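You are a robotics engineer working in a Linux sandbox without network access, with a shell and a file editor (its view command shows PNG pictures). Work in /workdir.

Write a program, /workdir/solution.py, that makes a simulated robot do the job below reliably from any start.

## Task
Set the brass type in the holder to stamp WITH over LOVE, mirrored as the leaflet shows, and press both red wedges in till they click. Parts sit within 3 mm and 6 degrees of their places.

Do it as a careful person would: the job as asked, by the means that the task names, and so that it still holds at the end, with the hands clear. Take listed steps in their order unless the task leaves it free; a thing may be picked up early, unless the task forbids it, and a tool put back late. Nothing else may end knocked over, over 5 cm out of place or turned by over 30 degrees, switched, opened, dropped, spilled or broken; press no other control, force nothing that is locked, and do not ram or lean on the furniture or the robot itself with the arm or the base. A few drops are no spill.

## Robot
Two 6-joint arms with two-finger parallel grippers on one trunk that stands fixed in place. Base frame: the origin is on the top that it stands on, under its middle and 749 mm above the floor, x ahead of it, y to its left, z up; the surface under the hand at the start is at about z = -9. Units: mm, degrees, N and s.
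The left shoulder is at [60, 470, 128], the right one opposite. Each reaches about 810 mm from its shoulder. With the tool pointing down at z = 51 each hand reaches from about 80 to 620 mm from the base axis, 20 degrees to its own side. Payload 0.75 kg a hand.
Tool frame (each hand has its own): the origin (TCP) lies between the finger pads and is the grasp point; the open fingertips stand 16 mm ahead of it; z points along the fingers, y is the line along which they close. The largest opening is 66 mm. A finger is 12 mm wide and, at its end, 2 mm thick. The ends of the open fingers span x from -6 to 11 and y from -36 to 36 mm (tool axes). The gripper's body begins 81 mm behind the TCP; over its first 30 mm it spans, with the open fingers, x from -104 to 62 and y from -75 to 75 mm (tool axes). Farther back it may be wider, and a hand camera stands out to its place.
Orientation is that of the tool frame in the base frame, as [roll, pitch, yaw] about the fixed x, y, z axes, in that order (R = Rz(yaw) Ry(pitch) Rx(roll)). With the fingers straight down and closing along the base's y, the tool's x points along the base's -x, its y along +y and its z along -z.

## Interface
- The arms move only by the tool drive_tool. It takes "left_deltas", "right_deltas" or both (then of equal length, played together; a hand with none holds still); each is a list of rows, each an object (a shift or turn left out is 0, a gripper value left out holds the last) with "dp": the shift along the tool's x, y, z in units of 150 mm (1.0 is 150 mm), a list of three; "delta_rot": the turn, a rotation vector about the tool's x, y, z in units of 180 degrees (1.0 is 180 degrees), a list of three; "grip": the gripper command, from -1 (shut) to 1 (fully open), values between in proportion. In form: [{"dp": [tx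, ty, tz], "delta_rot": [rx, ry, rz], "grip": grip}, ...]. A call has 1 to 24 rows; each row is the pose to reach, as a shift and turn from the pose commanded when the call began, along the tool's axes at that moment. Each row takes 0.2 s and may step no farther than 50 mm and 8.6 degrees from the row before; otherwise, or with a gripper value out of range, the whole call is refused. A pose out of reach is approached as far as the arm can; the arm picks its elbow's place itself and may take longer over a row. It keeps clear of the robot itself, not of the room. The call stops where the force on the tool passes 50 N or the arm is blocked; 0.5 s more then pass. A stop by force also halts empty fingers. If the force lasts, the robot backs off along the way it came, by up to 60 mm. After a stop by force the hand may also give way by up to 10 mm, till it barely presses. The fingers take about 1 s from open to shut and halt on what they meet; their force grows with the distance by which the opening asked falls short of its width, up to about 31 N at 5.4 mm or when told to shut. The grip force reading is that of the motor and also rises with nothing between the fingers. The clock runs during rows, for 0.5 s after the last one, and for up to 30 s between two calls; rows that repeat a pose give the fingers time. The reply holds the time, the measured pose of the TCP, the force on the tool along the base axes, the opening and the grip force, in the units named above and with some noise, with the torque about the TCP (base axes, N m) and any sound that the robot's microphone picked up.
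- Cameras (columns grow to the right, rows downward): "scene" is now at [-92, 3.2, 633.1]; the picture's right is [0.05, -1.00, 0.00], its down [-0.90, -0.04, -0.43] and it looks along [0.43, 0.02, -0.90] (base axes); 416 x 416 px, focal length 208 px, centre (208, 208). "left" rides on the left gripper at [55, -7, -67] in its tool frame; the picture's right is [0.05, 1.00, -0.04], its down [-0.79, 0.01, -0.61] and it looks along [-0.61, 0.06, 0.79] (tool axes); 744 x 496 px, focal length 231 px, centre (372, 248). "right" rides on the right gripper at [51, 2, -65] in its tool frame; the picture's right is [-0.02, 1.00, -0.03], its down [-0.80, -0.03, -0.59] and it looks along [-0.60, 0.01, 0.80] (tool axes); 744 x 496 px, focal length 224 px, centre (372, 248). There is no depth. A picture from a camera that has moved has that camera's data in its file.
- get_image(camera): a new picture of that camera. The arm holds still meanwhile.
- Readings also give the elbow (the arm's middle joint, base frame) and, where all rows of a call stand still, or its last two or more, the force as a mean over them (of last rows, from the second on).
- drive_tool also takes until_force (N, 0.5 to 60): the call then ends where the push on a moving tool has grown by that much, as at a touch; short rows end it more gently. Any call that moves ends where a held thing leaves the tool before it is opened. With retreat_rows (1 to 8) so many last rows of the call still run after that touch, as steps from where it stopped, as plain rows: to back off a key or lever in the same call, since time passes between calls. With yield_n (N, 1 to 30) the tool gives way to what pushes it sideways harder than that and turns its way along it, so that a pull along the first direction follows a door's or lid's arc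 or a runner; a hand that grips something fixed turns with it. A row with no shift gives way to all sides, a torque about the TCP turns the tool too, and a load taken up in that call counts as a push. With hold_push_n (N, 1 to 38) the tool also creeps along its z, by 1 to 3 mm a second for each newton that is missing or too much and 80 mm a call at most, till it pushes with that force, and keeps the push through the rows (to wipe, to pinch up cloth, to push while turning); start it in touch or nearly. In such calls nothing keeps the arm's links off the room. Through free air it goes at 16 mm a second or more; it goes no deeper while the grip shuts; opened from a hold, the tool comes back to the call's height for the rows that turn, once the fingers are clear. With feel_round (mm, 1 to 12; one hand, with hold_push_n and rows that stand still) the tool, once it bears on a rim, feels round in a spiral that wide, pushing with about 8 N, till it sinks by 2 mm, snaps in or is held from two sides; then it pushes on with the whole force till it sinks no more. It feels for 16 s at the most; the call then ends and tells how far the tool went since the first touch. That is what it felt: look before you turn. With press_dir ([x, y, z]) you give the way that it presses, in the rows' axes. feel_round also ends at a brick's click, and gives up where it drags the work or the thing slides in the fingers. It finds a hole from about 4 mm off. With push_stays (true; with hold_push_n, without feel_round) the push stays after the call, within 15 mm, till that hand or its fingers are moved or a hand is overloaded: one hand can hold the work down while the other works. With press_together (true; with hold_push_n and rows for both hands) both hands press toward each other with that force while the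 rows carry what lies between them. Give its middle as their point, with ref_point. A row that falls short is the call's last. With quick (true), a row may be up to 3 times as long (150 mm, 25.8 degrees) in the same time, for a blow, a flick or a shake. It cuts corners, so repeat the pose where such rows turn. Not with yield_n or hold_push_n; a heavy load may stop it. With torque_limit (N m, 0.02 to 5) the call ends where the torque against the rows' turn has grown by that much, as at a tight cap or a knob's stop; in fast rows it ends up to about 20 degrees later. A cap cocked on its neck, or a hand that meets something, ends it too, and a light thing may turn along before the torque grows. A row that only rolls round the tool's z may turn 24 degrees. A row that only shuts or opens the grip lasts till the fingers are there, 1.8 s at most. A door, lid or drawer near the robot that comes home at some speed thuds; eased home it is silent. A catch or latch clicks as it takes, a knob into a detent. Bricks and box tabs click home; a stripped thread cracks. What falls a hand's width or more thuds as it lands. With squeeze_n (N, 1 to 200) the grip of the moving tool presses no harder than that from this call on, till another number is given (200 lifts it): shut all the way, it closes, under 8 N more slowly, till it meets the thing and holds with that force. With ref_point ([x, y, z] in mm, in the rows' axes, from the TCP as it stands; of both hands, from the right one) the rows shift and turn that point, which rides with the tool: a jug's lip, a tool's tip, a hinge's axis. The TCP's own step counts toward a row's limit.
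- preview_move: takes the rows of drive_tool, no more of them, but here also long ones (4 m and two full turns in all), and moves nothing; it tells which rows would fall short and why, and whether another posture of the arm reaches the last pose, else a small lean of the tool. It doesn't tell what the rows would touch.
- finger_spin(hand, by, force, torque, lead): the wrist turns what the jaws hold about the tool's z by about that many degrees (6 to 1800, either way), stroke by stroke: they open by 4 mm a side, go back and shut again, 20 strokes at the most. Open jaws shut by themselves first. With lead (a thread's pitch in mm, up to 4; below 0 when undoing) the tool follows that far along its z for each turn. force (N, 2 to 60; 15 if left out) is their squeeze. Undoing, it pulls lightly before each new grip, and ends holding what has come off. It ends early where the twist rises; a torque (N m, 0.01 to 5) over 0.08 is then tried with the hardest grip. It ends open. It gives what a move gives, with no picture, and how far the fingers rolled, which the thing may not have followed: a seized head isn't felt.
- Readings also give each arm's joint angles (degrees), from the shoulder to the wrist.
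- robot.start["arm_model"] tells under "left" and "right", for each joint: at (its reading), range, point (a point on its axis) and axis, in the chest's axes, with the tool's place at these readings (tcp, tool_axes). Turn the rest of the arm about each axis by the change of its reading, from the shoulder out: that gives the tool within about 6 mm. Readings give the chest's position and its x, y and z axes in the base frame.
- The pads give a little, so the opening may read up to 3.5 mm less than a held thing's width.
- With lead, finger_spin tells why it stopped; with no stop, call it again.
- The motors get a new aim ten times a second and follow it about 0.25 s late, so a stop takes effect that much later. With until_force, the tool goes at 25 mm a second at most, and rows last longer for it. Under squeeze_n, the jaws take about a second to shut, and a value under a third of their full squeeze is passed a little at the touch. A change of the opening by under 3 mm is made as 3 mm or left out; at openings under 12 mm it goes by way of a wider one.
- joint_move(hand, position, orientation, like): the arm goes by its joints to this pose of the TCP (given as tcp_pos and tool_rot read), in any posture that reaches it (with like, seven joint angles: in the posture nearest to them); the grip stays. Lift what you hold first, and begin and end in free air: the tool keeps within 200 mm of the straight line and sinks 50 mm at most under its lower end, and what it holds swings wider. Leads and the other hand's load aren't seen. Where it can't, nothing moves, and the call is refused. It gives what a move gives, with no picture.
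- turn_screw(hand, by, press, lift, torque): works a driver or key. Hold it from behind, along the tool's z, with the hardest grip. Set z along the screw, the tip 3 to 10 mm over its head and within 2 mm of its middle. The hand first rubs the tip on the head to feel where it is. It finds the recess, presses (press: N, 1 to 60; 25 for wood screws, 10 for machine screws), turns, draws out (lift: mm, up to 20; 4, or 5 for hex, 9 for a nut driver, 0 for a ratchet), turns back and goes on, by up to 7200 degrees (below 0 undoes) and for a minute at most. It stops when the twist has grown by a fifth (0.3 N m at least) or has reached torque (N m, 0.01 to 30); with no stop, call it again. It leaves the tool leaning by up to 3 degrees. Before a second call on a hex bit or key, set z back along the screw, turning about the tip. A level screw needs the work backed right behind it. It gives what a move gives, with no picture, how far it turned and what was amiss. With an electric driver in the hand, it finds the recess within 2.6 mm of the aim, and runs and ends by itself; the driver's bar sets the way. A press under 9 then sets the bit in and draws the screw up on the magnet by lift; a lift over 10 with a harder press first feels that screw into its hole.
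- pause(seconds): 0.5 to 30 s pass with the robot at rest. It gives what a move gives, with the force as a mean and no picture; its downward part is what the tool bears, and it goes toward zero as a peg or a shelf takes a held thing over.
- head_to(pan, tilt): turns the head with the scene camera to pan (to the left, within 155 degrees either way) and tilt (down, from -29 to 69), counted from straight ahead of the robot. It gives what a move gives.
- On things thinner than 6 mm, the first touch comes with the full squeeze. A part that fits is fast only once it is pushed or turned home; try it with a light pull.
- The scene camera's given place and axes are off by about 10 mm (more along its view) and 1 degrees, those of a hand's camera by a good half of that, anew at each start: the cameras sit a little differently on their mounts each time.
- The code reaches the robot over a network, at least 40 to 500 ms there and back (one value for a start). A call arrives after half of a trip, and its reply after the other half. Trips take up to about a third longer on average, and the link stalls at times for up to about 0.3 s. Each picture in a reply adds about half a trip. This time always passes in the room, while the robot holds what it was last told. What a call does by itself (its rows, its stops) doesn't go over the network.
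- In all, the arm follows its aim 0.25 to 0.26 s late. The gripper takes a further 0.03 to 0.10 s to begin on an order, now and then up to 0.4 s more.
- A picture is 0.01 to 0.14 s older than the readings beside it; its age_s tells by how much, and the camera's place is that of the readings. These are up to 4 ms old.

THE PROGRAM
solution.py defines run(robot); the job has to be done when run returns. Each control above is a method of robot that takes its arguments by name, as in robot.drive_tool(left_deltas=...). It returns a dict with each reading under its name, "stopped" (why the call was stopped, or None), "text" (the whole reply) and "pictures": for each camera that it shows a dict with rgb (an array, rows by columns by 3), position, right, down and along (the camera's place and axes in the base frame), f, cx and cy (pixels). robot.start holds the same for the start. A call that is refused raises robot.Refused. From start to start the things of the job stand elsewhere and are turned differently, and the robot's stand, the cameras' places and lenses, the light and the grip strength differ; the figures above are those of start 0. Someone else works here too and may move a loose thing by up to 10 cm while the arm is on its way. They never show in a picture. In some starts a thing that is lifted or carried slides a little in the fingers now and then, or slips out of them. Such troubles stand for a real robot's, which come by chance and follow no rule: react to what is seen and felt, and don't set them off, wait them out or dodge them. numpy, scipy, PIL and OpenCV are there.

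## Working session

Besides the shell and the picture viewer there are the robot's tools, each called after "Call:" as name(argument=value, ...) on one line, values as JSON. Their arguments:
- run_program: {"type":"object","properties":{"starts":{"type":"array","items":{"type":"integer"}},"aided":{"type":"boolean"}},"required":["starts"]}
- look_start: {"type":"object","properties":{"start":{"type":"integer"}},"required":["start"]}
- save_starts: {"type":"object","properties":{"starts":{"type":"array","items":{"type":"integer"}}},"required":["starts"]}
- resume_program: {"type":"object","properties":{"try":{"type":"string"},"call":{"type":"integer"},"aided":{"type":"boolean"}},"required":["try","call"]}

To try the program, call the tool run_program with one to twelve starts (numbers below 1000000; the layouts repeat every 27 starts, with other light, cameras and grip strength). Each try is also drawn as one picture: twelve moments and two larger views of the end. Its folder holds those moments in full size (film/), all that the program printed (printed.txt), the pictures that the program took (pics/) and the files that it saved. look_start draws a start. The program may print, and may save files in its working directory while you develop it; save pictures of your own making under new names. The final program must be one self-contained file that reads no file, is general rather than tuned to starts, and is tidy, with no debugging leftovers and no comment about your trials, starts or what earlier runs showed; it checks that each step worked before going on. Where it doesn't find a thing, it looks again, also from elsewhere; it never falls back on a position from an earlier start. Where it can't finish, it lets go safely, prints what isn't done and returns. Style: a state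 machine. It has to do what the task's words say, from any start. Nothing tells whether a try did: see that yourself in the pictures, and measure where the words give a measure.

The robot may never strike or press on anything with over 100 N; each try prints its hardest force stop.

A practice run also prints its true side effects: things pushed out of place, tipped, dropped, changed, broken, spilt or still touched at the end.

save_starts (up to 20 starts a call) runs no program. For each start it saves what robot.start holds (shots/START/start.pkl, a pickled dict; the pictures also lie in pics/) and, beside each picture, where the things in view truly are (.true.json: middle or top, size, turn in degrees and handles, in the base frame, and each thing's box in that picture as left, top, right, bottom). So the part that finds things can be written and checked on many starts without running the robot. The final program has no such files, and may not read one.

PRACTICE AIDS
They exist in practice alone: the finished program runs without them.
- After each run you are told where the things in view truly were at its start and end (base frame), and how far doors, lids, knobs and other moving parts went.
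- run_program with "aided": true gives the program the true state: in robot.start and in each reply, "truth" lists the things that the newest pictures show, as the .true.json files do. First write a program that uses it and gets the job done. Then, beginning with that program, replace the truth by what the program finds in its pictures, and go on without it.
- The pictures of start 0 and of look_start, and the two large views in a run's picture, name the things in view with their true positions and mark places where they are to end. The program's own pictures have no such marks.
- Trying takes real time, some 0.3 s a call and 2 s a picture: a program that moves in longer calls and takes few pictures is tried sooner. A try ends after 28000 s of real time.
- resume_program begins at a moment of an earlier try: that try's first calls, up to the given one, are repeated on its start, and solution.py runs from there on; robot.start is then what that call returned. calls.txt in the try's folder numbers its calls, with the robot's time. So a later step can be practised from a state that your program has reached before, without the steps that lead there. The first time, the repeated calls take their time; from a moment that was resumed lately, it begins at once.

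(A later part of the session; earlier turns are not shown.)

```bash
cd /workdir && cat src/70_job.py
```

```text
# ------------------------------------------------------------------------------------- the job

LINES = (("W", "I", "T", "H", WEDGE), ("L", "O", "V", "E", WEDGE))
PARKED = {"left": pointing_down((285, 450, 270)), "right": pointing_down((285, -450, 270))}
HOVER, DROP, TRAVEL_HEIGHT = 34.0, 3.0, 65.0
SETBACKS_A_PART = 4


class State(Enum):
    CLEAR_VIEW = auto()
    OVERVIEW = auto()
    CALIBRATE = auto()
    SURVEY = auto()
    CHOOSE = auto()
    SEARCH = auto()
    INSPECT = auto()
    PICK = auto()
    PUT_DOWN = auto()
    INSERT = auto()
    CHECK_SLOT = auto()
    PRESS = auto()
    CHECK_ALL = auto()
    RECOVER = auto()
    RETREAT = auto()
    DONE = auto()


@dataclass(eq=False)
class Slot:
    """A place in a holder of scale 1, and the part as last seen there, in the holder's frame."""
    name: str
    line: int
    place: np.ndarray
    before: list
    part: Part = None
    locked: bool = False

    @property
    def done(self):
        return self.part is not None and (self.locked or self.name != WEDGE)


def empty_slots():
    slots = []
    for number, (names, y) in enumerate(zip(LINES, (LINE_OFFSET, -LINE_OFFSET)), 1):
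        edge, line = CHANNEL_LENGTH / 2, []
        for name in names:
            line.append(Slot(name, number, np.array([edge - WIDTHS[name] / 2, y, 0]), line.copy()))
            edge -= WIDTHS[name]
        line[-1].place[0] -= (edge + CHANNEL_LENGTH / 2) / 2
        slots += line
    return slots


def around(yaw):
    return yaw + np.arange(-45, 46, 15)


class Job:
    """The state machine. Each state is the method of its name, and returns the next state."""

    def __init__(self, robot):
        self.robot = robot
        self.arms = [Arm(robot, side) for side in ("left", "right")]
        self.arms[0].other, self.arms[1].other = self.arms[::-1]
        self.slots = empty_slots()
        self.loose, self.to_search = [], []
        self.setbacks, self.calibrated = 0, False
        self.calibration = self.room = self.arm = self.slot = self.part = self.transfer = self.in_hand = None

    # What is where.

    def parts(self, without=None):
        placed = [slot.part for slot in self.slots if slot.part not in (None, without)]
        return ([part for part in self.loose if part is not without]
                + [part.at(self.calibration.holder @ part.frame) for part in placed])

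    def holder_solids(self, margin=0.0):
        return [solid.at(self.calibration.holder, margin, self.calibration.scale) for solid in holder_model().solids]

    def lay_out(self, without=None):
        self.room.lay_out(self.calibration.table, self.holder_solids() + [part.solid() for part in self.parts(without)])

    def covers(self, view, point, without=None):
        """The solids that may hide a thing at this point, in the camera's frame."""
        solids = [part.solid(0.7) for part in self.parts(without) if norm(part.middle - point) < 90]
        if norm(self.calibration.holder[:3, 3] - point) < 150:
            solids += self.holder_solids(0.3)
        return [solid.at(inverse(view.pose)) for solid in solids]

    def sight_holder(self, view):
        return self.calibration.sight_holder(self.arm, view, [part.solid(1.0).at(inverse(view.pose)) for part in self.parts()])

    def holder_in(self, view):
        """The holder's pose as this view shows it; if too little of it shows, as calibrated."""
        seen = self.sight_holder(view)
        return self.calibration.holder if seen is None else seen

    def scan(self, view, centre, radius):
        """Brings the list of loose parts round a point up to date, and gives those seen now."""
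        scale = self.calibration.scale
        found = upright_letters(view, centre, scale, radius + 20)
        for patch in red_patches(view):
            spot = view.on_plane(patch.mean(0), centre[2] + 12)
            if norm(spot[:2] - centre[:2]) < radius:
                found += [wedge for wedge in resting_fits(view, WEDGE, scale, patch.mean(0), self.room.ground_at(spot), RESTS)[:1]
                          if wedge.score > 0.7]
        seen = []
        for part in found:
            note("found", part.name, part.score, part.middle, part.ground, part.frame[:3, 2], yaw_of(part.frame) / DEG)  #dev
            part = grounded(view, part, self.room.ground_at(part.middle))
            known = [old for old in self.parts() if norm(old.middle - part.middle) < 15]
            if all(old in self.loose and part.score > min(old.score, SURE) - 0.05 for old in known):
                self.loose = [old for old in self.loose if old not in known] + [part]
                seen.append(part)
        return seen

    def lose_part(self, place):
        """Forgets where the part at hand is, and notes where to look for it first."""
        self.loose = [part for part in self.loose if part is not self.part]
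        self.to_search = [(place[:2], yaw) for yaw in (0, 150)] + self.usual_places()
        self.in_hand = None

    def usual_places(self):
        places = [tray.mean(0) for tray in self.room.trays] + [self.calibration.holder[:2, 3]]
        if self.slot.name == WEDGE:
            places = [spot + self.room.shift for spot in self.room.overview.red_spots] + places
        table = box((330, 160, 480), (0, 200, -200, 400, -400), (0,))[:, :2]
        return [(place, yaw) for yaw in (80, -80) for place in (*places, *table)]

    # Moves that several states share.

    def travel(self, arm, goal, speed=170.0, grip=None):
        if self.arm not in (None, arm):
            self.travel(self.arm, PARKED[self.arm.side], grip=WIDE_OPEN)
        self.arm = arm
        self.lay_out(self.part)
        arm.fall_in_step()
        arm.follow(plan_path(self.room, arm, goal, self.calibration.table + TRAVEL_HEIGHT), speed, grip)

    def look_at(self, arms, point, distance, **choices):
        self.travel(*plan_look(self.room, arms, point, distance, **choices), grip=WIDE_OPEN)
        return self.arm.look()

    def look_over(self, place, distance, radius, **choices):
        centre = np.r_[place[:2], self.room.ground_at(place)]
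        return self.scan(self.look_at(self.arms, centre, distance, **choices), centre, radius)

    def track_part(self, search=0):
        view, part = self.arm.look(), self.part
        seen = fit_part(view, part, in_camera(view, spread(3, (1, 1, 4))), self.covers(view, part.middle, part), search=search)
        note("track", seen.score, difference(seen.frame, part.frame) / spread(1, 1), "ground", seen.ground)  #dev
        if seen.score < 0.68:
            raise Setback(f"the {part.name} is no longer where it was")
        part.frame = seen.frame

    def see_in_hand(self):
        """Checks that the part is still held, and how; gives the view."""
        arm, part = self.arm, self.part
        if arm.opening < 0.6 * part.size.min():
            raise Setback(f"the {part.name} has slipped out of the fingers")
        view = arm.look()
        part.frame = arm.hand @ self.in_hand
        seen = held_part(view, part, arm.hand, self.covers(view, part.middle, part))
        if seen.score < 0.55:
            raise Setback(f"the {part.name} sits oddly in the fingers")
        part.frame, self.in_hand = seen.frame, inverse(arm.hand) @ seen.frame
        return view

    def release(self):
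        arm = self.arm
        self.part.frame, self.in_hand = arm.hand @ self.in_hand, None
        arm.set_grip(arm.opening + GRIP_PLAY)
        arm.go(arm.hand @ pose(-HOVER * UP))

    def seen_in_slot(self, view, holder, slot, part):
        """The part, given in the holder's frame, as the view shows it if it sits in this slot; else None."""
        expected = part.at(holder @ part.frame)
        seen = fit_part(view, expected, in_camera(view, spread(2, 2)), self.covers(view, expected.middle, part), search=3)
        height, tilt = seen.frame[2, 3] - holder[2, 3], norm(difference(seen.frame, expected.frame)[3:])
        seen = seen if slot.name == WEDGE else grounded(view, seen, holder[2, 3])
        position = apply(inverse(holder), seen.frame[:3, 3])
        off = position - slot.place * part.scale
        note("SET", seen.name, seen.score, off, height, tilt / DEG)  #dev
        if (seen.score < 0.75 or norm(off[:2]) > 3.5 or tilt > (9 if slot.name == WEDGE else 5) * DEG
                or height > (8 if slot.name == WEDGE else 3.5)):
            return None
        return seen.at(pose(position, part.frame[:3, :3]))

    # The states.

    def clear_view(self):
        for arm in self.arms:
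            arm.fall_in_step()
            start, goal = arm.hand, PARKED[arm.side]
            top = max(start[2, 3], 290)
            arm.follow([pointing_down(point) for point in ((*start[:2, 3], top), (goal[0, 3], start[1, 3], top), goal[:3, 3])])
        return State.OVERVIEW

    def overview(self):
        self.robot.head_to(pan=8 * np.sin(2 * self.setbacks), tilt=62 - 3 * (self.setbacks % 3))
        overview = Overview(View(self.robot.get_image(camera="scene")["pictures"]["scene"]))
        self.calibration = Calibration(self.arms, overview.holder)
        self.room = Room(overview, np.zeros(2))
        note("overview", overview.holder, [tray.mean(0) for tray in overview.trays], overview.red_spots, overview.sides)  #dev
        return State.CALIBRATE

    def calibrate(self):
        for arm, inward in zip(self.arms, (-60, 60)):
            sightings = 0
            for yaw, slant in ((0, 10), (80, 10), (0, 35), (-80, 10), (160, 10), (40, 25), (-40, 25)):
                if sightings < 4:
                    view = self.look_at([arm], self.calibration.holder[:3, 3], 170 if sightings else 220,
                                        yaws=around(inward + yaw), slant=slant)
                    sightings += self.sight_holder(view) is not None
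            if sightings < 3:
                raise Setback("the holder isn't found")
            self.room = Room(self.room.overview, self.calibration.holder[:2, 3] - self.room.overview.holder)
        self.calibrated = True
        return State.SURVEY

    def survey(self):
        for tray in sorted(self.room.trays, key=lambda corners: corners[:, 1].mean()):
            for yaw in (0, 180):
                self.look_over(tray.mean(0), 200, 150, yaws=around(yaw))
        for spot in self.room.overview.red_spots:
            wedges = [part for part in self.loose if part.name == WEDGE]
            if len(wedges) < 2 and all(norm(wedge.middle[:2] - spot - self.room.shift) > 50 for wedge in wedges):
                self.look_over(spot + self.room.shift, 180, 70)
        return State.CHOOSE

    def choose(self):
        slot = next((slot for slot in self.slots if not slot.done), None)
        if slot is None:
            return State.CHECK_ALL
        if slot is not self.slot:
            self.slot, self.setbacks = slot, 0
            self.to_search = self.usual_places()
            for arm in self.arms:
                arm.clicked = False
        if slot.part is not None:
            return State.PRESS
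        self.part = max((part for part in self.loose if part.name == slot.name),
                        key=lambda part: part.score + 0.1 * part.frame[2, 2], default=None)
        return State.SEARCH if self.part is None else State.INSPECT

    def search(self):
        if not self.to_search:
            print(f"The {self.slot.name} isn't to be found.")
            return State.RETREAT
        place, yaw = self.to_search.pop(0)
        if self.room.clearance(np.r_[place, 60]) > 25:
            self.look_over(place, 220, 160, yaws=around(yaw))
        return State.CHOOSE

    def inspect(self):
        place = self.part.middle
        choices = dict(yaws=around(110 * self.setbacks)) if self.setbacks else {}
        seen = [part for part in self.look_over(place, 150, 70, slant=15, **choices)
                if part.name == self.slot.name and norm(part.middle - place) < 45]
        if not seen:
            self.lose_part(place)
            return State.CHOOSE
        self.part = max(seen, key=lambda part: part.score)
        if self.part.score < SURE - 0.02 * self.setbacks:
            raise Setback(f"the {self.part.name} isn't seen clearly")
        self.lay_out(self.part)
        goal = self.calibration.holder @ pose(self.slot.place * self.calibration.scale + DROP * UP)
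        self.transfer = plan_transfer(self.room, self.arms, self.part, goal)
        return State.PICK

    def pick(self):
        arm, grasp, part = self.transfer.arm, self.transfer.grasp, self.part
        span = span_of(part, grasp)
        self.travel(arm, part.frame @ grasp @ pose(-HOVER * UP), grip=span + GRIP_PLAY)
        for back, search in ((17, 5), (0, 0)):
            self.track_part(search)
            arm.go(part.frame @ grasp @ pose(-back * UP))
        self.track_part()
        off = difference(inverse(part.frame @ grasp) @ arm.hand, np.eye(4))
        note("at grasp", off / spread(1, 1), arm.opening)  #dev
        if norm(off[:3]) > 3.5:
            raise Setback(f"the fingers didn't get round the {part.name}")
        arm.set_grip(0)
        note("closed", arm.opening, span, arm.reply[f"{arm.side}_gripper_force"])  #dev
        if not -4 < arm.opening - span < 1.5:
            raise Setback(f"the fingers didn't close on the {part.name}")
        self.in_hand = inverse(grasp @ nudged(np.eye(4), off * (1, 0, 1, 0, 1, 0)))
        arm.go(shifted(arm.hand, 30 * UP))
        self.see_in_hand()
        return State.INSERT if self.transfer.final else State.PUT_DOWN

    def put_down(self):
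        arm, target = self.arm, self.transfer.target
        self.travel(arm, shifted(target, 20 * UP) @ inverse(self.in_hand), 100)
        self.see_in_hand()
        arm.go(shifted(target, 0.5 * UP) @ inverse(self.in_hand), 40, touching=True)
        self.release()
        return State.CHOOSE

    def insert(self):
        arm, slot, scale = self.arm, self.slot, self.calibration.scale
        holder = self.calibration.holder
        seat = pose(slot.place * scale, np.round(holder[:3, :3].T @ self.transfer.target[:3, :3]))
        slack = max([0.0] + [other.place[0] * scale - other.part.frame[0, 3] for other in slot.before[-1:]])
        aside = slack / 2 if slot.name == WEDGE else slack + 3.0

        def hand_for(aside, height):
            return holder @ shifted(seat, (-aside, 0, height)) @ inverse(self.in_hand)

        self.travel(arm, hand_for(aside, 36), 100)
        for height in (27, 13, DROP):
            holder = self.holder_in(self.see_in_hand())
            note("over slot", difference(inverse(holder) @ arm.hand @ self.in_hand, seat) / spread(1, 1))  #dev
            arm.go(hand_for(aside, height), 40, touching=height == DROP)
            if arm.hand[2, 3] > hand_for(aside, height)[2, 3] + 4.5:
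                raise Setback(f"the {slot.name} caught on something on its way in")
        note("down", difference(inverse(holder) @ arm.hand @ self.in_hand, seat) / spread(1, 1))  #dev
        if slot.name != WEDGE:
            arm.go(hand_for(-1.0, DROP - 0.5), 20, touching=True)
        note("slid", difference(inverse(holder) @ arm.hand @ self.in_hand, seat) / spread(1, 1))  #dev
        self.release()
        self.loose.remove(self.part)
        slot.part = Part(slot.name, seat, scale)
        return State.CHECK_SLOT

    def check_slot(self):
        view, slot = self.arm.look(), self.slot
        slot.part = self.seen_in_slot(view, self.holder_in(view), slot, slot.part)
        if slot.part is None:
            self.loose.append(self.part)
            raise Setback(f"the {slot.name} doesn't sit in its place")
        return State.CHOOSE

    def press(self):
        slot, holder = self.slot, self.calibration.holder
        top = apply(slot.part.frame, UP * slot.part.size)
        self.lay_out(slot.part)
        arm, hand = plan_press(self.room, self.arms, apply(holder, top))
        self.travel(arm, shifted(hand, 25 * UP), grip=0)
        hand = pose(apply(self.holder_in(arm.look()), top), hand[:3, :3])
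        arm.go(shifted(hand, 8 * UP), 40)
        arm.go(shifted(hand, -UP), 20, touching=True)
        arm.press_down()
        arm.go(shifted(arm.hand, HOVER * UP))
        slot.locked = any(each.clicked for each in self.arms)
        if not slot.locked:
            raise Setback(f"the wedge of line {slot.line} didn't click")
        return State.CHOOSE

    def check_all(self):
        view = self.look_at([self.arm], self.calibration.holder[:3, 3], 160, yaws=around(110 * self.setbacks), slant=5)
        holder = self.holder_in(view)
        if not all([self.seen_in_slot(view, holder, slot, slot.part) for slot in self.slots]):
            raise Setback("not every part is seen in its place")
        return State.RETREAT

    def recover(self):
        arm = self.arm
        if arm is None:
            return State.CLEAR_VIEW
        if self.in_hand is not None and arm.opening < 0.6 * self.part.size.min():
            self.lose_part(arm.hand[:3, 3])
        elif arm.reply["stopped"]:
            arm.back_off()
        if self.in_hand is None and arm.grip == 0 and arm.opening > 4:
            arm.set_grip(arm.opening + GRIP_PLAY)
        arm.go(shifted(arm.hand, max(self.calibration.table + TRAVEL_HEIGHT + 10 - arm.hand[2, 3], 10) * UP), touching=True)
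        if not self.calibrated:
            self.travel(arm, PARKED[arm.side])
            return State.OVERVIEW
        if self.in_hand is None:
            return State.CHOOSE
        self.transfer = plan_put_down(self.room, arm, self.part.at(arm.hand @ self.in_hand))
        return State.PUT_DOWN

    def retreat(self):
        if self.arm is not None:
            self.travel(self.arm, PARKED[self.arm.side])
        return State.DONE


def run(robot):
    job, state = Job(robot), State.CLEAR_VIEW
    while state is not State.DONE:
        note("STATE", state.name)  #dev
        try:
            state = getattr(job, state.name.lower())()
        except (Setback, robot.Refused) as setback:
            print(f"{state.name}: {setback}")
            note("SETBACK", setback)  #dev
            job.setbacks += 1
            state = State.RECOVER if job.setbacks < SETBACKS_A_PART else State.DONE
    for slot in job.slots:
        if not slot.done:
            print(f"Not done: the {slot.name} of line {slot.line}.")
```

```bash
cd /workdir && cat src/20_tracking.py src/30_models.py
```

```text
# ------------------------------------------------------------------- fitting models to pictures

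BRIGHT, DARK, RED, BRASS, METAL, CREASE = range(6)
EDGE_CONTRAST = np.array([0.035, 0.05, 0.035, 0.03, 0.02, 0.03])


class View:
    """One picture. Each of its layers is high on one kind of surface."""

    def __init__(self, picture):
        self.rgb = picture["rgb"].astype(np.float32)
        self.focal = picture["f"]
        self.centre = np.array([picture["cx"], picture["cy"]]) - 0.5
        self.size = np.array(self.rgb.shape[1::-1])
        axes = np.c_[picture["right"], picture["down"], picture["along"]]
        self.given = pose(picture["position"], spin(spin_of(axes)))
        self.pose = self.given
        self.covers = []
        self.known_slopes = {}
        red, green, blue = cv2.split(cv2.GaussianBlur(self.rgb, (0, 0), 0.6))
        light = 0.4 * red + 0.5 * green + 0.1 * blue
        self.level = cv2.GaussianBlur(light, (0, 0), 2.0) + 25
        self.layers = [light, -light, red - 1.4 * green, 0.8 * (red - 1.5 * blue),
                       0.7 * red + 0.5 * blue - green, red]

    def slopes(self, layer, blur):
        """Which way a layer rises at each pixel; the length nears 1 at clear edges."""
        if (layer, blur) not in self.known_slopes:
            smooth = cv2.GaussianBlur(self.layers[layer], (0, 0), blur)
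            slope = np.dstack(np.gradient(smooth)[::-1]) * blur / self.level[..., None]
            self.known_slopes[layer, blur] = slope / (norm(slope)[..., None] + 1.5 * EDGE_CONTRAST[layer])
        return self.known_slopes[layer, blur]

    def project(self, points):
        """Pixels of points that are given in the camera's frame."""
        return points[..., :2] / np.maximum(points[..., 2:], 1.0) * self.focal + self.centre

    def rays(self, pixels):
        flat = (np.asarray(pixels, float) - self.centre) / self.focal
        return np.concatenate([flat, np.ones_like(flat[..., :1])], -1) @ self.pose[:3, :3].T

    def on_plane(self, pixels, height):
        rays = self.rays(pixels)
        return self.pose[:3, 3] + rays * (height - self.pose[2, 3]) / np.minimum(rays[..., 2:], -0.02)

    def shows(self, points, covers=()):
        """Which points, given in the camera's frame, are in the picture and not covered."""
        pixels = self.project(points)
        seen = (points[:, 2] > 15) & np.all((pixels > 3) & (pixels < self.size - 4), 1)
        for solid in (*self.covers, *covers):
            seen[seen] = ~solid.hides(points[seen])
        return seen


def sample(layer, pixels):
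    return cv2.remap(layer, pixels.astype(np.float32), None, cv2.INTER_CUBIC,
                     borderMode=cv2.BORDER_REPLICATE)


class Model:
    """Points along a thing's edges. Each borders on a face that is high in one layer of a view."""

    def __init__(self, solids=()):
        self.solids = list(solids)
        self.table = np.zeros((0, 13))

    def add_edge(self, start, end, normal, layer, spacing, other=(0, 0, 0), trim=0.5):
        """The face lies to the left of the edge. With the other face's normal, the edge counts
        only where it is part of the outline, and a crease only where it isn't."""
        start, end = np.asarray(start, float), np.asarray(end, float)
        length, way = norm(end - start), unit(end - start)
        count = max(1, round((length - 2 * trim) / spacing))
        along = trim + (np.arange(count) + 0.5) / count * (length - 2 * trim)
        rest = np.tile(np.r_[way * (length - 2 * trim) / count, normal, other, layer], (count, 1))
        self.table = np.r_[self.table, np.c_[start + along[:, None] * way, rest]]

    def add_ring(self, ring, normal, layer, spacing, trim=0.5):
        for start, end in zip(ring, np.roll(ring, -1, 0)):
            self.add_edge(start, end, normal, layer, spacing, trim=trim)

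    def add_outline(self, solid, layer, spacing, skip=None):
        for normal, ring in zip(solid.normals, solid.faces()):
            if skip is not None and normal @ skip > 0.99:
                continue
            for start, end in zip(ring, np.roll(ring, -1, 0)):
                away = np.abs(solid.normals @ (start + end) / 2 + solid.offsets)
                other = solid.normals[np.argmin(away + (solid.normals @ normal > 0.9999))]
                self.add_edge(start, end, normal, layer, spacing, other)

    def visible(self, view, frame, scale, covers=()):
        """The edge points in sight (camera frame), with their normals in the picture, their layers
        and their weights, which are low where the points crowd together."""
        turn = frame[:3, :3].T
        points = apply(frame, self.table[:, :3] * scale)
        sight = unit(points)
        face, other = (-np.sum(self.table[:, first:first + 3] @ turn * sight, 1) for first in (6, 9))
        seen = np.where(self.table[:, 12] == CREASE, np.minimum(face, other) > 0.15, (face > 0.05) & (other <= 0.05))
        own = [solid.at(frame, -0.05, scale) for solid in self.solids]
        seen[seen] = view.shows(points[seen], (*covers, *own))
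        points = points[seen]
        way = view.project(points + self.table[seen, 3:6] @ turn) - view.project(points)
        return points, unit(way[:, ::-1] * (1, -1)), self.table[seen, 12].astype(int), np.minimum(norm(way) / 2, 1)


def find_edges(view, pixels, normals, layers, reach):
    """How far along its normal each point's nearest clear edge lies; NaN where there is none."""
    steps = np.arange(-reach - 1.5, reach + 1.6, 0.5)
    lines = pixels[:, None] + steps[:, None] * normals[:, None]
    aside = 0.7 * normals[:, None, ::-1] * (1, -1)
    values = np.zeros(lines.shape[:2])
    for layer in np.unique(layers):
        rows = layers == layer
        values[rows] = sum(sample(view.layers[layer], lines[rows] + side * aside[rows])
                           for side in (-1, 1)) / 2
    slope = values[:, 2:] - values[:, :-2]
    slope = np.where(layers[:, None] == CREASE, np.abs(slope), slope)
    before, peak, after = slope[:, :-2], slope[:, 1:-1], slope[:, 2:]
    strength = peak / sample(view.level, lines[:, 2:-2]) / EDGE_CONTRAST[layers, None]
    strength *= (peak >= before) & (peak > after) & (strength > 1)
    best = np.argmax(np.sqrt(np.abs(strength)) * np.exp(-(steps[2:-2] / reach) ** 2), 1)
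    at = np.arange(len(best)), best
    bend = np.minimum(before[at] - 2 * peak[at] + after[at], -1e-6)
    return np.where(strength[at] > 0, steps[2 + best] + 0.25 * (before[at] - after[at]) / bend, np.nan)


def edge_slopes(view, points, normals, origin):
    """How the points move along their normals in the picture when the model is nudged."""
    depth = points[:, 2:]
    shift = np.c_[normals, -np.sum(normals * points[:, :2], 1, keepdims=True) / depth] * view.focal / depth
    return np.c_[shift, np.cross(points - origin, shift)]


@dataclass
class Fit:
    """A model's pose in a camera's frame, with what the picture says for it."""
    frame: np.ndarray
    support: float = 0.0
    count: int = 0
    information: np.ndarray = field(default_factory=lambda: np.zeros((6, 6)))


def fit_model(view, model, frame, scale, doubt, reaches=(6, 4, 3, 2, 2), covers=(), prior=None):
    """Draws a model on to the edges of a picture. doubt is the covariance about the prior pose."""
    prior = frame if prior is None else prior
    stiffness = np.diag(np.r_[np.zeros(6), np.full(len(EDGE_CONTRAST), 1 / 0.2 ** 2)])
    stiffness[:6, :6] = np.linalg.inv(doubt)
    fit = Fit(frame)
    for reach in reaches:
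        points, normals, layers, shares = model.visible(view, frame, scale, covers)
        if len(points) < 12:
            return Fit(frame)
        gaps = find_edges(view, view.project(points), normals, layers, reach)
        found = ~np.isnan(gaps)
        if found.sum() < 8:
            return Fit(frame, count=len(points))
        bloom = np.eye(len(EDGE_CONTRAST))[layers]
        slopes, gaps = np.c_[edge_slopes(view, points, normals, frame[:3, 3]), bloom][found], gaps[found]
        pull = stiffness[:, :6] @ difference(prior, frame)
        rest = gaps
        for width in (reach, reach / 2, reach / 3, reach / 4):
            weights = shares[found] / (1 + (rest / width) ** 2) / (0.3 * reach) ** 2
            normal_matrix = slopes.T @ (slopes * weights[:, None])
            step = np.linalg.solve(normal_matrix + stiffness, slopes.T @ (weights * gaps) + pull)
            rest = gaps - slopes @ step
        frame = nudged(frame, step)
        coupling = normal_matrix[:6, 6:]
        lost = coupling @ np.linalg.solve((normal_matrix + stiffness)[6:, 6:], coupling.T)
        support = shares[found] @ np.exp(-rest ** 2) / shares.sum()
        fit = Fit(frame, support, len(points), normal_matrix[:6, :6] - lost)
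    return fit


def rough_poses(view, model, frames, scale, shifts, count, covers=(), blur=2.0):
    """Of these poses of a model, each under all these shifts, those that lie best on edges."""
    results = []
    for frame in frames:
        points, normals, layers, shares = model.visible(view, frame, scale, covers)
        score, total = np.zeros(len(shifts)), 3.0
        for layer in np.unique(layers):
            rows = np.flatnonzero(layers == layer)[::1 + len(points) // 150]
            pixels = np.clip(view.project(points[rows] + shifts[:, None]).round().astype(int), 0, view.size - 1)
            slopes = view.slopes(layer, blur)[pixels[..., 1], pixels[..., 0]]
            score += np.sum(slopes * normals[rows] * shares[rows, None], (1, 2))
            total += shares[rows].sum()
        for _ in range(count):
            best = np.argmax(score)
            results.append((score[best] / total, shifted(frame, shifts[best])))
            score[norm(shifts - shifts[best]) < 3] = -np.inf
    return [found for _, found in sorted(results, key=lambda result: -result[0])[:count]]

# ------------------------------------------------------------------------- shapes of the things

FINGER_EDGE = np.array([(-19.4, 4.03, -40), (-4.93, -0.05, 0), (4.93, -0.05, 0), (4.93, 1.69, 0), (8.51, 9.77, -18)])
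FINGER_ROOT = [(-5, 2, 0), (-27, 5, -61), (22, 5, -61), (-27, 24, -61), (22, 24, -61), (15, 20, -38)]
FINGER = [Solid(np.r_[FINGER_EDGE, FINGER_ROOT] * (1, side, 1)) for side in (1, -1)]


def finger_model(opening):
    model = Model()
    for side in (1, -1):
        corners = (FINGER_EDGE + (0, opening / 2, 0)) * (1, side, 1)
        for first in (0, 1, 3):
            model.add_edge(*corners[first:first + 2][::-side], (0.6, 0, -0.8), DARK, 1.0, trim=1.0)
    return model


def finger_solids(tool, opening, margin):
    return [solid.at(tool @ pose((0, side * opening / 2, 0)), margin)
            for side, solid in zip((1, -1), FINGER)]


def rectangle(x_from, x_to, y_from, y_to, height):
    return np.array([(x_from, y_from, height), (x_to, y_from, height),
                     (x_to, y_to, height), (x_from, y_to, height)], float)



CHANNEL_LENGTH, CHANNEL_WIDTH, CHANNEL_DEPTH, LINE_OFFSET = 102.2, 25.8, 10.0, 24.0
HOLDER_FLOOR, TRAY_FLOOR, TRAY_RIM = 12.0, 5.0, 9.0


@lru_cache(None)
def holder_model():
    """The holder's frame lies in the channels' floor, x along the lines and y up the letters."""
    model = Model([Solid(box((-84.4, 84.4), (-55.4, 55.4), (-HOLDER_FLOOR, -1.2)))])
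    end, inner, outer = CHANNEL_LENGTH / 2, LINE_OFFSET - CHANNEL_WIDTH / 2, LINE_OFFSET + CHANNEL_WIDTH / 2

    def add_face(xs, ys, height, layer, spacing):
        model.add_ring(rectangle(*sorted(xs), *sorted(ys), height), UP, layer, spacing, trim=1.5)

    def add_wall(xs, ys, lead_x, lead_y):
        top = np.add(xs, lead_x), np.add(ys, lead_y)
        model.solids.append(Solid(np.r_[box(xs, ys, (0, CHANNEL_DEPTH - 3)), box(*top, (CHANNEL_DEPTH,))]))
        add_face(*top, CHANNEL_DEPTH, BRIGHT, 3.0)

    add_wall((-end, end), (-inner, inner), (-0.2, 0.2), (1.5, -1.5))
    for side in (1, -1):
        add_wall((-end, end), (side * outer, side * 50.1), (-0.2, 0.2), (side * 1.5, 0))
        add_wall((side * end, side * 80.1), (-50.1, 50.1), (side * 1.55, 0), 0)
        add_face((-end, end), (side * inner, side * outer), 0, BRIGHT, 4.0)
        add_face((side * 80, side * 106.6), (-11.5, 11.5), -8.4, METAL, 4.0)
    add_face((-84.4, 84.4), (-55.4, 55.4), -1.2, METAL, 8.0)
    return model


def both_halves(right):
    right = np.array(right, float)
    return np.r_[right, (right[::-1] * (-1, 1))[right[::-1, 0] > 0]]


def with_foot(head, flip=(1, -1), order=-1):
    return np.r_[head, np.array(head)[::order] * flip]


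def oval(half_width, half_height):
    angles = np.arange(0, 360, 15) * DEG
    return np.c_[half_width * np.cos(angles), half_height * np.sin(angles)]


WEDGE = "wedge"
BODY_DEPTH, BODY_HEIGHT, TYPE_HEIGHT, WEDGE_HEIGHT = 25.0, 21.0, 23.5, 21.5
REVERSIBLE = ("I", "H", "O", "N", WEDGE)
WIDTHS = dict(W=30, I=12, T=20, H=23, L=19, O=22.6, V=25.8, E=17.6, N=21.5, A=27.2, F=16.4, wedge=16)
GLYPHS = dict(
    W=[both_halves([(0, 4.2), (3.7, -9.6), (7.3, -9.6), (11.1, 7.3), (13.6, 7.3), (13.6, 9.6), (6.2, 9.6),
                    (6.2, 7.3), (7.75, 7.3), (5.25, -3.2), (1.75, 9.6)])],
    I=[both_halves(with_foot([(4.55, -9.6), (4.55, -7.3), (2.1, -7.3)]))],
    T=[both_halves([(3.7, -9.6), (3.7, -7.3), (2.05, -7.3), (2.05, 6.75), (6.25, 6.75), (6.25, 3.4),
                    (8.45, 3.4), (8.45, 9.6)])],
    H=[both_halves(with_foot([(4.3, -1.45), (4.3, -7.3), (2.65, -7.3), (2.65, -9.6), (10.15, -9.6),
                              (10.15, -7.3), (8.45, -7.3)]))],
    L=[np.array([(-7.85, -9.6), (7.85, -9.6), (7.85, -7.3), (6.3, -7.3), (6.3, 7.3), (7.85, 7.3), (7.85, 9.6),
                 (0.55, 9.6), (0.55, 7.3), (2.2, 7.3), (2.2, -6.75), (-5.65, -6.75), (-5.65, -3.4),
                 (-7.85, -3.4)])],
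    O=[oval(9.85, 9.7), oval(5.75, 6.75)[::-1]],
    V=[both_halves([(1.8, -9.6), (8.4, 7.3), (11.35, 7.3), (11.35, 9.6), (3.85, 9.6), (3.85, 7.3), (4.9, 7.3),
                    (0, -4.7)])],
    E=[with_foot([(5.6, 7.3), (7.3, 7.3), (7.3, 9.6), (-7.3, 9.6), (-7.3, 3.8), (-5.05, 3.8), (-5.05, 6.75),
                  (1.55, 6.75), (1.55, 1.35), (-3.45, 1.35)])],
    N=[with_foot([(3.4, 3.0), (3.4, -7.3), (1.7, -7.3), (1.7, -9.6), (9.25, -9.6), (9.25, -7.3), (7.5, -7.3),
                  (7.5, 7.3), (9.25, 7.3), (9.25, 9.6), (1.7, 9.6), (1.7, 7.3), (2.4, 7.3)], (-1, -1), 1)],
    A=[both_halves([(4.7, -4.6), (5.8, -7.3), (4.65, -7.3), (4.65, -9.6), (12.1, -9.6), (12.1, -7.3),
                    (9.2, -7.3), (1.8, 9.6)]), both_halves([(0, 5.4), (3.4, -2.2)])],
    F=[np.array([(-0.8, -9.6), (6.7, -9.6), (6.7, -7.3), (4.95, -7.3), (4.95, 7.3), (6.7, 7.3), (6.7, 9.6),
                 (-6.7, 9.6), (-6.7, 3.8), (-4.45, 3.8), (-4.45, 6.75), (0.85, 6.75), (0.85, 1.35),
                 (-2.6, 1.35), (-2.6, -1.35), (0.85, -1.35), (0.85, -7.3), (-0.8, -7.3)])])


@lru_cache(None)
def body_of(name):
    """A part's frame lies in the middle of its foot, x along the line and y up the letter."""
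    x, y = WIDTHS[name] / 2, BODY_DEPTH / 2
    height, (cut_x, cut_y, cut_z) = (WEDGE_HEIGHT, (4, 1, 7.2)) if name == WEDGE else (BODY_HEIGHT, (1, 1, 1.5))
    return Solid(np.r_[box((-x, x), (-y, y), (cut_z, height)), rectangle(cut_x - x, x - cut_x, cut_y - y, y - cut_y, 0)])


@lru_cache(None)
def part_model(name):
    model = Model([body_of(name)])
    if name == WEDGE:
        model.add_outline(body_of(name), RED, 1.0)
        model.add_outline(body_of(name), CREASE, 3.0)
        return model
    model.add_outline(body_of(name), BRASS, 1.5, skip=UP)
    x, y = WIDTHS[name] / 2 - 0.5, BODY_DEPTH / 2 - 0.5
    model.add_ring(rectangle(-x, x, -y, y, BODY_HEIGHT), UP, DARK, 1.5)
    for ring in GLYPHS[name]:
        model.add_ring(np.c_[ring * 1.007, np.full(len(ring), TYPE_HEIGHT)], UP, BRIGHT, 1.2, trim=0.3)
    return model


def size_of(name):
    return np.array([WIDTHS[name], BODY_DEPTH, WEDGE_HEIGHT if name == WEDGE else TYPE_HEIGHT])


@dataclass(eq=False)
class Part:
    """A letter or a wedge, with how well the picture that it was found in agrees with it."""
    name: str
    frame: np.ndarray
    scale: float
    score: float = 1.0

    @classmethod
    def resting(cls, name, scale, spot, rotation):
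        """The part as it lies, so turned, with its middle over a spot on the ground."""
        size = size_of(name) * scale
        middle = spot + UP * (np.abs(rotation[2]) @ size / 2)
        return cls(name, pose(middle - rotation[:, 2] * size[2] / 2, rotation), scale)

    def at(self, frame):
        return Part(self.name, frame, self.scale, self.score)

    @property
    def size(self):
        return size_of(self.name) * self.scale

    @property
    def middle(self):
        return apply(self.frame, UP * self.size / 2)

    @property
    def ground(self):
        return self.middle[2] - np.abs(self.frame[2, :3]) @ self.size / 2

    def solid(self, margin=0.0):
        return body_of(self.name).at(self.frame, margin, self.scale)
```

```bash
cd /workdir && cat src/40_detection.py src/45_overview.py src/55_calibration.py
```

```text
# ---------------------------------------------------------- finding parts with a hand's camera

SURE = 0.85
UPRIGHT = np.eye(3)
ON_SIDE = rot_y(90 * DEG)
RESTS = (UPRIGHT, ON_SIDE, rot_x(90 * DEG), rot_x(180 * DEG))


def draw_face(name, yaw, pixels, step):
    """A letter's face from above, dark with a bright glyph, on a square of middling brightness."""
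    fine = 4
    canvas = np.full((pixels * fine, pixels * fine), 0.65, np.float32)
    x, y = WIDTHS[name] / 2 - 0.5, BODY_DEPTH / 2 - 0.5
    for rings, shade in (([rectangle(-x, x, -y, y, 0)[:, :2]], 0.15), (GLYPHS[name], 1.0)):
        corners = [(ring @ rot_z(yaw)[:2, :2].T / step + pixels / 2) * fine - 0.5 for ring in rings]
        cv2.fillPoly(canvas, [np.round(ring * 8).astype(np.int32) for ring in corners], shade, shift=3)
    return cv2.resize(canvas, (pixels, pixels), interpolation=cv2.INTER_AREA)


@lru_cache(None)
def face_patterns():
    return [(name, yaw * DEG, cv2.GaussianBlur(draw_face(name, yaw * DEG, 27, 1.3), (0, 0), 0.8))
            for name in GLYPHS for yaw in range(0, 180 if name in REVERSIBLE else 360, 12)]


def plane_grid(pixels, step):
    """A square of points round the origin, with x along the columns and y along the rows."""
    x, y = np.meshgrid(*[(np.arange(pixels) - (pixels - 1) / 2) * step] * 2)
    return np.dstack([x, y, np.zeros_like(x)])


def likeness(view, part, covers=()):
    """The correlation between a letter's glyph and what the picture shows in its place."""
    flat = plane_grid(60, 0.5)
    points = apply(inverse(view.pose) @ part.frame, (flat + UP * TYPE_HEIGHT) * part.scale)
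    inside = (np.abs(flat[..., 0]) < WIDTHS[part.name] / 2 - 2) & (np.abs(flat[..., 1]) < BODY_DEPTH / 2 - 2)
    inside[inside] = view.shows(points[inside], covers)
    if inside.sum() < 400:
        return 0.0
    drawn = cv2.GaussianBlur(draw_face(part.name, 0, 60, 0.5), (0, 0), 1.6 * points[30, 30, 2] / view.focal)
    return np.corrcoef(drawn[inside], sample(view.layers[BRIGHT], view.project(points))[inside] + 1e-3 * drawn[inside])[0, 1]


def in_camera(view, deviations, axes=np.eye(3)):
    """The covariance in a camera's axes of a pose with these deviations along the given axes."""
    turn = np.kron(np.eye(2), view.pose[:3, :3].T @ axes)
    return turn @ np.diag(deviations ** 2) @ turn.T


def fit_part(view, part, doubt, covers=(), reaches=(4, 3, 2, 1.5), search=0):
    """The part drawn on to the picture, after a search of so many mm across the line of sight."""
    model, prior = part_model(part.name), inverse(view.pose) @ part.frame
    starts = [prior]
    if search:
        across = np.linalg.svd(prior[None, :3, 3])[2][::-1]
        shifts = box(*[np.arange(-search, search + 0.1, 0.8)] * 2, (0,)) @ across
        starts += rough_poses(view, model, [prior], part.scale, shifts, 2, covers, blur=1.2)
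    fits = [fit_model(view, model, start, part.scale, doubt, reaches, covers, prior) for start in starts]
    fit = max(fits, key=lambda each: each.support)
    found = Part(part.name, view.pose @ fit.frame, part.scale, fit.support)
    if part.name != WEDGE and unit(fit.frame[:3, 3]) @ fit.frame[:3, 2] < -0.45:
        found.score = (fit.support + 2 * likeness(view, found, covers)) / 3
    return found


def upright_letters(view, centre, scale, radius=190):
    """The letters that stand round this point on the ground."""
    step = 1.3 * scale
    ground = plane_grid(int(2 * radius / step), step) + centre
    points = apply(inverse(view.pose), ground + UP * TYPE_HEIGHT * scale)
    plan = cv2.GaussianBlur(sample(view.layers[BRIGHT], view.project(points)), (0, 0), 0.6)
    ground, points = ground[13:-13, 13:-13], points[13:-13, 13:-13]
    best = {name: np.zeros((2, *ground.shape[:2]), np.float32) for name in GLYPHS}
    for name, yaw, pattern in face_patterns():
        match = cv2.matchTemplate(plan, pattern, cv2.TM_CCOEFF_NORMED)
        better = match > best[name][0]
        best[name][0][better], best[name][1][better] = match[better], yaw
    mean = cv2.blur(plan, (15, 15))
    contrast = (cv2.blur(plan ** 2, (15, 15)) > 1.025 * mean ** 2 + 30)[13:-13, 13:-13]
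    left = np.max([match for match, _ in best.values()], 0) * contrast
    left[left > 0.5] *= view.shows(points[left > 0.5])
    letters = []
    for _ in range(14):
        if left.max() <= 0.5:
            break
        away = norm(ground - ground.reshape(-1, 3)[left.argmax()])
        left[away < 17 * scale] = 0
        near = away < 4
        guesses = sorted(((match[near].max(), name, yaws[near][match[near].argmax()], ground[near][match[near].argmax()])
                          for name, (match, yaws) in best.items()), key=lambda guess: -guess[0])[:4]
        fits = [fit_part(view, Part.resting(name, scale, spot, rot_z(yaw)), in_camera(view, spread(8, (1, 1, 8))),
                         reaches=(2.5, 2, 1.5, 1.5)) for _, name, yaw, spot in guesses]
        letters.append(max(fits, key=lambda letter: letter.score))
    return [letter for letter in letters if letter.score > 0.62]


def red_patches(view):
    red, green, blue = cv2.split(cv2.GaussianBlur(view.rgb, (0, 0), 0.8) + 4)
    return patches((red > 1.75 * green) & (red * blue > 1.25 * green ** 2) & (red > 45))


def patches(mask, least=40):
    """The pixels of each connected part of a mask."""
    count, labels, stats, _ = cv2.connectedComponentsWithStats(mask.astype(np.uint8))
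    return [np.argwhere(labels == label)[:, ::-1] for label in range(1, count) if stats[label, cv2.CC_STAT_AREA] >= least]


def resting_fits(view, name, scale, pixel, ground, rests, covers=()):
    """The ways in which a part seen at this pixel may rest on the ground, the best first."""
    fits = []
    shifts = box(*[np.arange(-6, 6.1, 1.0)] * 2, (0,)) @ view.pose[:3, :3]
    for rest in rests:
        height = Part.resting(name, scale, ground * UP, rest).middle[2]
        spot = np.r_[view.on_plane(pixel, height)[:2], ground]
        for half in range(1 if name in REVERSIBLE and abs(rest[2, 2]) > 0.5 else 2):
            frames = [inverse(view.pose) @ Part.resting(name, scale, spot, rot_z((yaw + 180 * half) * DEG) @ rest).frame
                      for yaw in range(0, 180, 10)]
            for frame in rough_poses(view, part_model(name), frames, scale, shifts, 2, covers, blur=1.5):
                fits.append(fit_part(view, Part(name, view.pose @ frame, scale), in_camera(view, spread(4, (1, 1, 8))), covers))
    for part in fits:
        part.score -= 0.002 * max(abs(part.ground - ground) - 3, 0) ** 2
    return sorted(fits, key=lambda part: -part.score)


def held_part(view, part, hand, covers):
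    """A part between the fingers: as it sat before, unless the picture shows that it has slid or swung."""
    doubt = in_camera(view, spread((0.4, 0.3, 0.4), 0.6), hand[:3, :3])
    steady = fit_part(view, part, doubt, covers, (2, 1.5, 1.5))
    fingers = inverse(view.pose) @ hand
    frames = [fingers @ pose(rotation=rot_y(swing * DEG)) @ inverse(hand) @ part.frame for swing in range(-42, 43, 6)]
    shifts = box(np.arange(-9, 9.1, 0.9), (0,), np.arange(-9, 12.1, 1.2)) @ fingers[:3, :3].T
    doubt = in_camera(view, spread((1.5, 0.3, 1.5), (0.6, 4, 0.6)), hand[:3, :3])
    slid = max((fit_part(view, part.at(view.pose @ frame), doubt, covers, (3, 2, 1.5))
                for frame in rough_poses(view, part_model(part.name), frames, part.scale, shifts, 5, covers, blur=1.5)),
               key=lambda each: each.score)
    note("in hand", part.name, *[x for each in (steady, slid) for x in (each.score, (difference(inverse(hand) @ each.frame, inverse(hand) @ part.frame) / spread(1, 1)).round(1))])  #dev
    return slid if slid.score > steady.score + 0.05 else steady


def grounded(view, part, ground):
    """The part moved along the line of sight till it rests at this height."""
    sight = unit(part.middle - view.pose[:3, 3])
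    return part.at(shifted(part.frame, sight * (ground - part.ground) / sight[2]))

# ------------------------------------------------------------ the table, seen by the head camera

MAP_CELL = 5.0
MAP_CORNER = np.array([-100.0, -900.0])
MAP_POINTS = np.dstack(np.mgrid[0:240, 0:360]) * MAP_CELL + MAP_CORNER


def disc(diameter):
    return cv2.getStructuringElement(cv2.MORPH_ELLIPSE, (int(diameter / MAP_CELL) | 1,) * 2)


def reshaped(mask, *steps):
    """A mask on the map after these (operation, diameter) steps."""
    for operation, diameter in steps:
        mask = cv2.morphologyEx(mask.astype(np.uint8), operation, disc(diameter))
    return mask > 0


def hull_mask(points):
    cells = np.round((points - MAP_CORNER) / MAP_CELL)[:, ::-1].astype(np.int32)
    return cv2.fillConvexPoly(np.zeros(MAP_POINTS.shape[:2], np.uint8), cv2.convexHull(cells), 1) > 0


def map_patches(mask, least):
    return [cells[:, ::-1] * MAP_CELL + MAP_CORNER for cells in patches(mask, least / MAP_CELL ** 2)]


def look_up(grid, corner, cell, points):
    cells = np.clip(np.round((points - corner) / cell).astype(int), 0, np.array(grid.shape) - 1)
    return grid[tuple(np.moveaxis(cells, -1, 0))]


class Overview:
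    """Where the table's sides, the holder, the trays, red spots, bare table and tall things are, to some 20 mm."""

    def __init__(self, view):
        x, y = MAP_POINTS[..., 0], np.abs(MAP_POINTS[..., 1])
        grey, brown, lighter = self.mixture(view, (x > 50) & (x < 200) & (y < 300), (x > 50) & (x < 520) & (y < 400))
        table = (np.abs(grey) < 0.55 - 0.5 * lighter.clip(0)) & (np.abs(brown) < 0.4) & (lighter > -0.7)
        self.bare = reshaped(table, (cv2.MORPH_OPEN, 20))
        top = hull_mask(np.concatenate(map_patches(reshaped(table & (x < 700) & (y < 720), (cv2.MORPH_OPEN, 50)), 8000)))
        self.sides = np.array([np.median(np.max(side * MAP_POINTS[..., 1] * top, 1)[50:110]) for side in (1, -1)])
        wood = reshaped(top & (brown > 0.5), (cv2.MORPH_CLOSE, 15), (cv2.MORPH_OPEN, 70))
        self.trays = [cv2.boxPoints(cv2.minAreaRect(patch.astype(np.float32))) for patch in map_patches(wood, 25000)]
        red = top & (grey > 0.6) & (brown > 0.9 - 0.2 * grey.clip(0, 3.5)) & (grey + brown > 1.9)
        low = reshaped(wood, (cv2.MORPH_CLOSE, 40)) | reshaped(red, (cv2.MORPH_DILATE, 15))
        other = reshaped(~table & ~low, (cv2.MORPH_CLOSE, 10), (cv2.MORPH_OPEN, 25), (cv2.MORPH_CLOSE, 20))
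        metal = reshaped(~table & ~wood & (grey > 0.2) & (lighter > -0.7), (cv2.MORPH_OPEN, 10), (cv2.MORPH_CLOSE, 45))
        self.holder = self.find_holder(metal, other, top & (x > 120) & (x < 550) & (y < 300))
        other &= ~hull_mask(box((-72, 80), (-110, 110), (0,))[:, :2] + self.holder)
        amid_clutter = cv2.blur(other.astype(np.float32), (17, 17)) > 0.45
        self.red_spots = [patch.mean(0) for patch in map_patches(red & ~amid_clutter, 40)]
        robot = (norm(MAP_POINTS) < 70) | (x < 180) & (y > 345)
        self.columns = self.find_columns(view.pose[:3, 3], other, top & ~robot)

    @staticmethod
    def mixture(view, mostly_table, work):
        """Each map cell's tint as shares of grey and of the trays' brown in the table's colour,
        and its brightness against the table's."""
        ground = np.dstack([MAP_POINTS, np.zeros(MAP_POINTS.shape[:2])])
        plan = sample(view.rgb, view.project(apply(inverse(view.pose), ground)))
        logs = np.log(cv2.GaussianBlur(plan, (0, 0), 0.8).clip(0) + 8)
        colour = logs - logs[..., 1:2] * (1, 0, 1)
        colour -= np.median(colour[mostly_table], 0)
        tints = colour[work & (colour[..., 1] > -0.35)][:, ::2]
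        kinds = np.array([(0, 0), (0.2, 0.17), (0.39, -0.13)])
        for _ in range(3):
            nearest = np.argmin(norm(tints[:, None] - kinds), 1)
            kinds = np.array([np.median(np.r_[tints[nearest == kind], kinds[kind:kind + 1]], 0) for kind in range(3)])
        shares = (colour[..., ::2] - kinds[0]) @ np.linalg.inv(kinds[1:] - kinds[0])
        return shares[..., 0], shares[..., 1], colour[..., 1]

    @staticmethod
    def find_holder(metal, other, allowed):
        """The holder is a patch of metal of its size with little else round it."""
        inner, outer = (cv2.blur(mask.astype(np.float32), size) for mask, size in ((metal, (33, 21)), (other, (55, 41))))
        return MAP_POINTS.reshape(-1, 2)[np.argmax((inner - outer) * allowed)]

    @staticmethod
    def find_columns(eye, other, allowed):
        """Seen from above, a tall thing is a streak that runs from its foot away from the camera."""
        columns = []
        ranges = np.arange(100, 1300, MAP_CELL)
        inland = reshaped(allowed, (cv2.MORPH_ERODE, 50))
        for angle in np.arange(-85, 85, 0.7) * DEG:
            line = eye[:2] + ranges[:, None] * (np.cos(angle), np.sin(angle))
            covered = np.r_[False, look_up(other, MAP_CORNER, MAP_CELL, line[:-1]), False]
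            for first, last in np.flatnonzero(np.diff(covered)).reshape(-1, 2):
                height = eye[2] * (1 - (ranges[first] + 25) / ranges[last])
                if height > 50 and look_up(inland, MAP_CORNER, MAP_CELL, line[first]):
                    columns += [(*spot, min(height + 15, 300)) for spot in line[first:first + 8]]
        return np.array(columns).reshape(-1, 3)

# ------------------------------------------------- calibrating both arms on the bolted-down holder

ARM_DOUBT = np.r_[np.array([1.5, 1.5, 1.5, 3, 2, 3]) * DEG, spread(3, 0.4)[:5], spread((0.4, 0.4, 0.8), 0.3)]


class Calibration:
    """Estimates the holder's place and size and the arms' errors from all views of the holder."""

    def __init__(self, arms, spot):
        self.arms = arms
        self.prior = np.r_[spot, 5.0, -90 * DEG, 1.0, np.zeros(2 * len(ARM_DOUBT))]
        self.stiffness = np.diag(np.r_[30, 30, 6, 20 * DEG, 0.06, ARM_DOUBT, ARM_DOUBT] ** -2.0)
        self.state, self.covariance = self.prior.copy(), np.linalg.inv(self.stiffness)
        self.sightings = []

    @property
    def holder(self):
        return pose(self.state[:3], rot_z(self.state[3]))

    @property
    def scale(self):
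        return self.state[4]

    @property
    def table(self):
        return self.state[2] - HOLDER_FLOOR * self.scale

    def columns(self, arm):
        return 5 + len(ARM_DOUBT) * self.arms.index(arm) + np.arange(len(ARM_DOUBT))

    def mismatch(self, arm, joints, seen):
        """How far off the holder is where a view puts it, and how that changes with the state.
        seen is its pose in the camera's frame, were its scale 1."""
        tool, points, axes = linkage(arm.side, joints + arm.errors[:6])
        stand = arm.stand
        hand = stand @ tool @ arm.fingertips
        camera = hand @ arm.mount
        holder = camera @ pose(seen[:3, 3] * self.scale, seen[:3, :3])

        def turns(about, through):
            return np.c_[np.cross(about, holder[:3, 3] - through), about]

        slopes = np.zeros((6, len(self.state)))
        slopes[(0, 1, 2, 5), (0, 1, 2, 3)] = -1
        slopes[:3, 4] = camera[:3, :3] @ seen[:3, 3]
        slopes[:, self.columns(arm)] = np.r_[
            turns(axes @ stand[:3, :3].T, apply(stand, points)), np.eye(3, 6), turns(np.eye(2, 3), SHOULDERS[arm.side]),
            hand[:3, :3].T @ np.eye(3, 6), turns(hand[:3, :3].T, hand[:3, 3])].T
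        return difference(holder, self.holder), slopes

    def doubt(self, arm, view):
        """The covariance of the holder's pose in this view's frame."""
        seen = inverse(view.pose) @ self.holder
        slopes = self.mismatch(arm, arm.joints, pose(seen[:3, 3] / self.scale, seen[:3, :3]))[1]
        slopes = np.kron(np.eye(2), view.pose[:3, :3].T) @ slopes
        return 2 * slopes @ self.covariance @ slopes.T + np.diag(spread(0.5, 0.15) ** 2)

    def add(self, arm, view, fit):
        turn = np.kron(np.eye(2), view.pose[:3, :3])
        noise = 4 * turn @ np.linalg.inv(fit.information + 1e-6 * np.eye(6)) @ turn.T + np.diag(spread(0.15, 0.06) ** 2)
        self.sightings.append((arm, view.given, pose(fit.frame[:3, 3] / self.scale, fit.frame[:3, :3]), np.linalg.inv(noise)))
        joints = [each.joints_of(given) for each, given, _, _ in self.sightings]
        for tolerance in (1e6, 300, 30, 15):
            matrix, pull = self.stiffness.copy(), self.stiffness @ (self.prior - self.state)
            for (each, _, seen, weight), angles in zip(self.sightings, joints):
                off, slopes = self.mismatch(each, angles, seen)
                weighted = slopes.T @ weight / (1 + off @ weight @ off / tolerance)
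                matrix += weighted @ slopes
                pull -= weighted @ off
            self.covariance = np.linalg.inv(matrix)
            self.state = self.state + self.covariance @ pull
            for each in self.arms:
                each.errors = self.state[self.columns(each)]
        view.pose = arm.hand @ arm.mount
        note("calibration", arm.side, self.state[:3], self.state[3] / DEG, self.scale, off / spread(1, 1))  #dev

    def sight_holder(self, arm, view, covers=()):
        """Finds the holder in a view and learns from it. Gives its pose as seen from there, or None."""
        model, doubt = holder_model(), self.doubt(arm, view)
        expected = inverse(view.pose) @ self.holder
        axes = expected[:3, :3]
        reach = np.minimum(2.2 * np.sqrt(np.diag(axes.T @ doubt[:3, :3] @ axes)), (55, 55, 30))
        guesses = [expected]
        if reach.max() > 4:
            swing = np.ceil(min(2.2 * np.sqrt(np.trace(doubt[3:, 3:])) / DEG, 24) / 3 - 0.5) * 3
            frames = [expected @ pose(rotation=rot_z(yaw * DEG)) for yaw in np.arange(-swing, swing + 1, 3)]
            shifts = box(*[np.arange(-(far // step), far // step + 1) * step for far, step in zip(reach, (2.5, 2.5, 7))])
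            guesses = [fit_model(view, model, start, self.scale, 4 * doubt, (10, 8, 6, 4, 3, 2), covers, expected)
                       for start in rough_poses(view, model, frames, self.scale, shifts @ axes.T, 6, covers, blur=2.5)]
            guesses = [max(guesses, key=lambda each: each.support).frame]
        fit = max((fit_model(view, model, guesses[0] @ pose((along, 0, 0)), self.scale, 4 * doubt, (3, 2, 2, 1.5), covers, expected)
                   for along in ((0, -3, 3) if reach[0] > 2 else (0,))), key=lambda each: each.support)
        note("holder", fit.support, fit.count, reach, (inverse(expected) @ fit.frame)[:3, 3])  #dev
        if fit.support < 0.6 or fit.count < 60:
            return None
        self.add(arm, view, fit)
        seen = self.sightings[-1][2]
        return pose(apply(view.pose, seen[:3, 3] * self.scale), self.holder[:3, :3])
```

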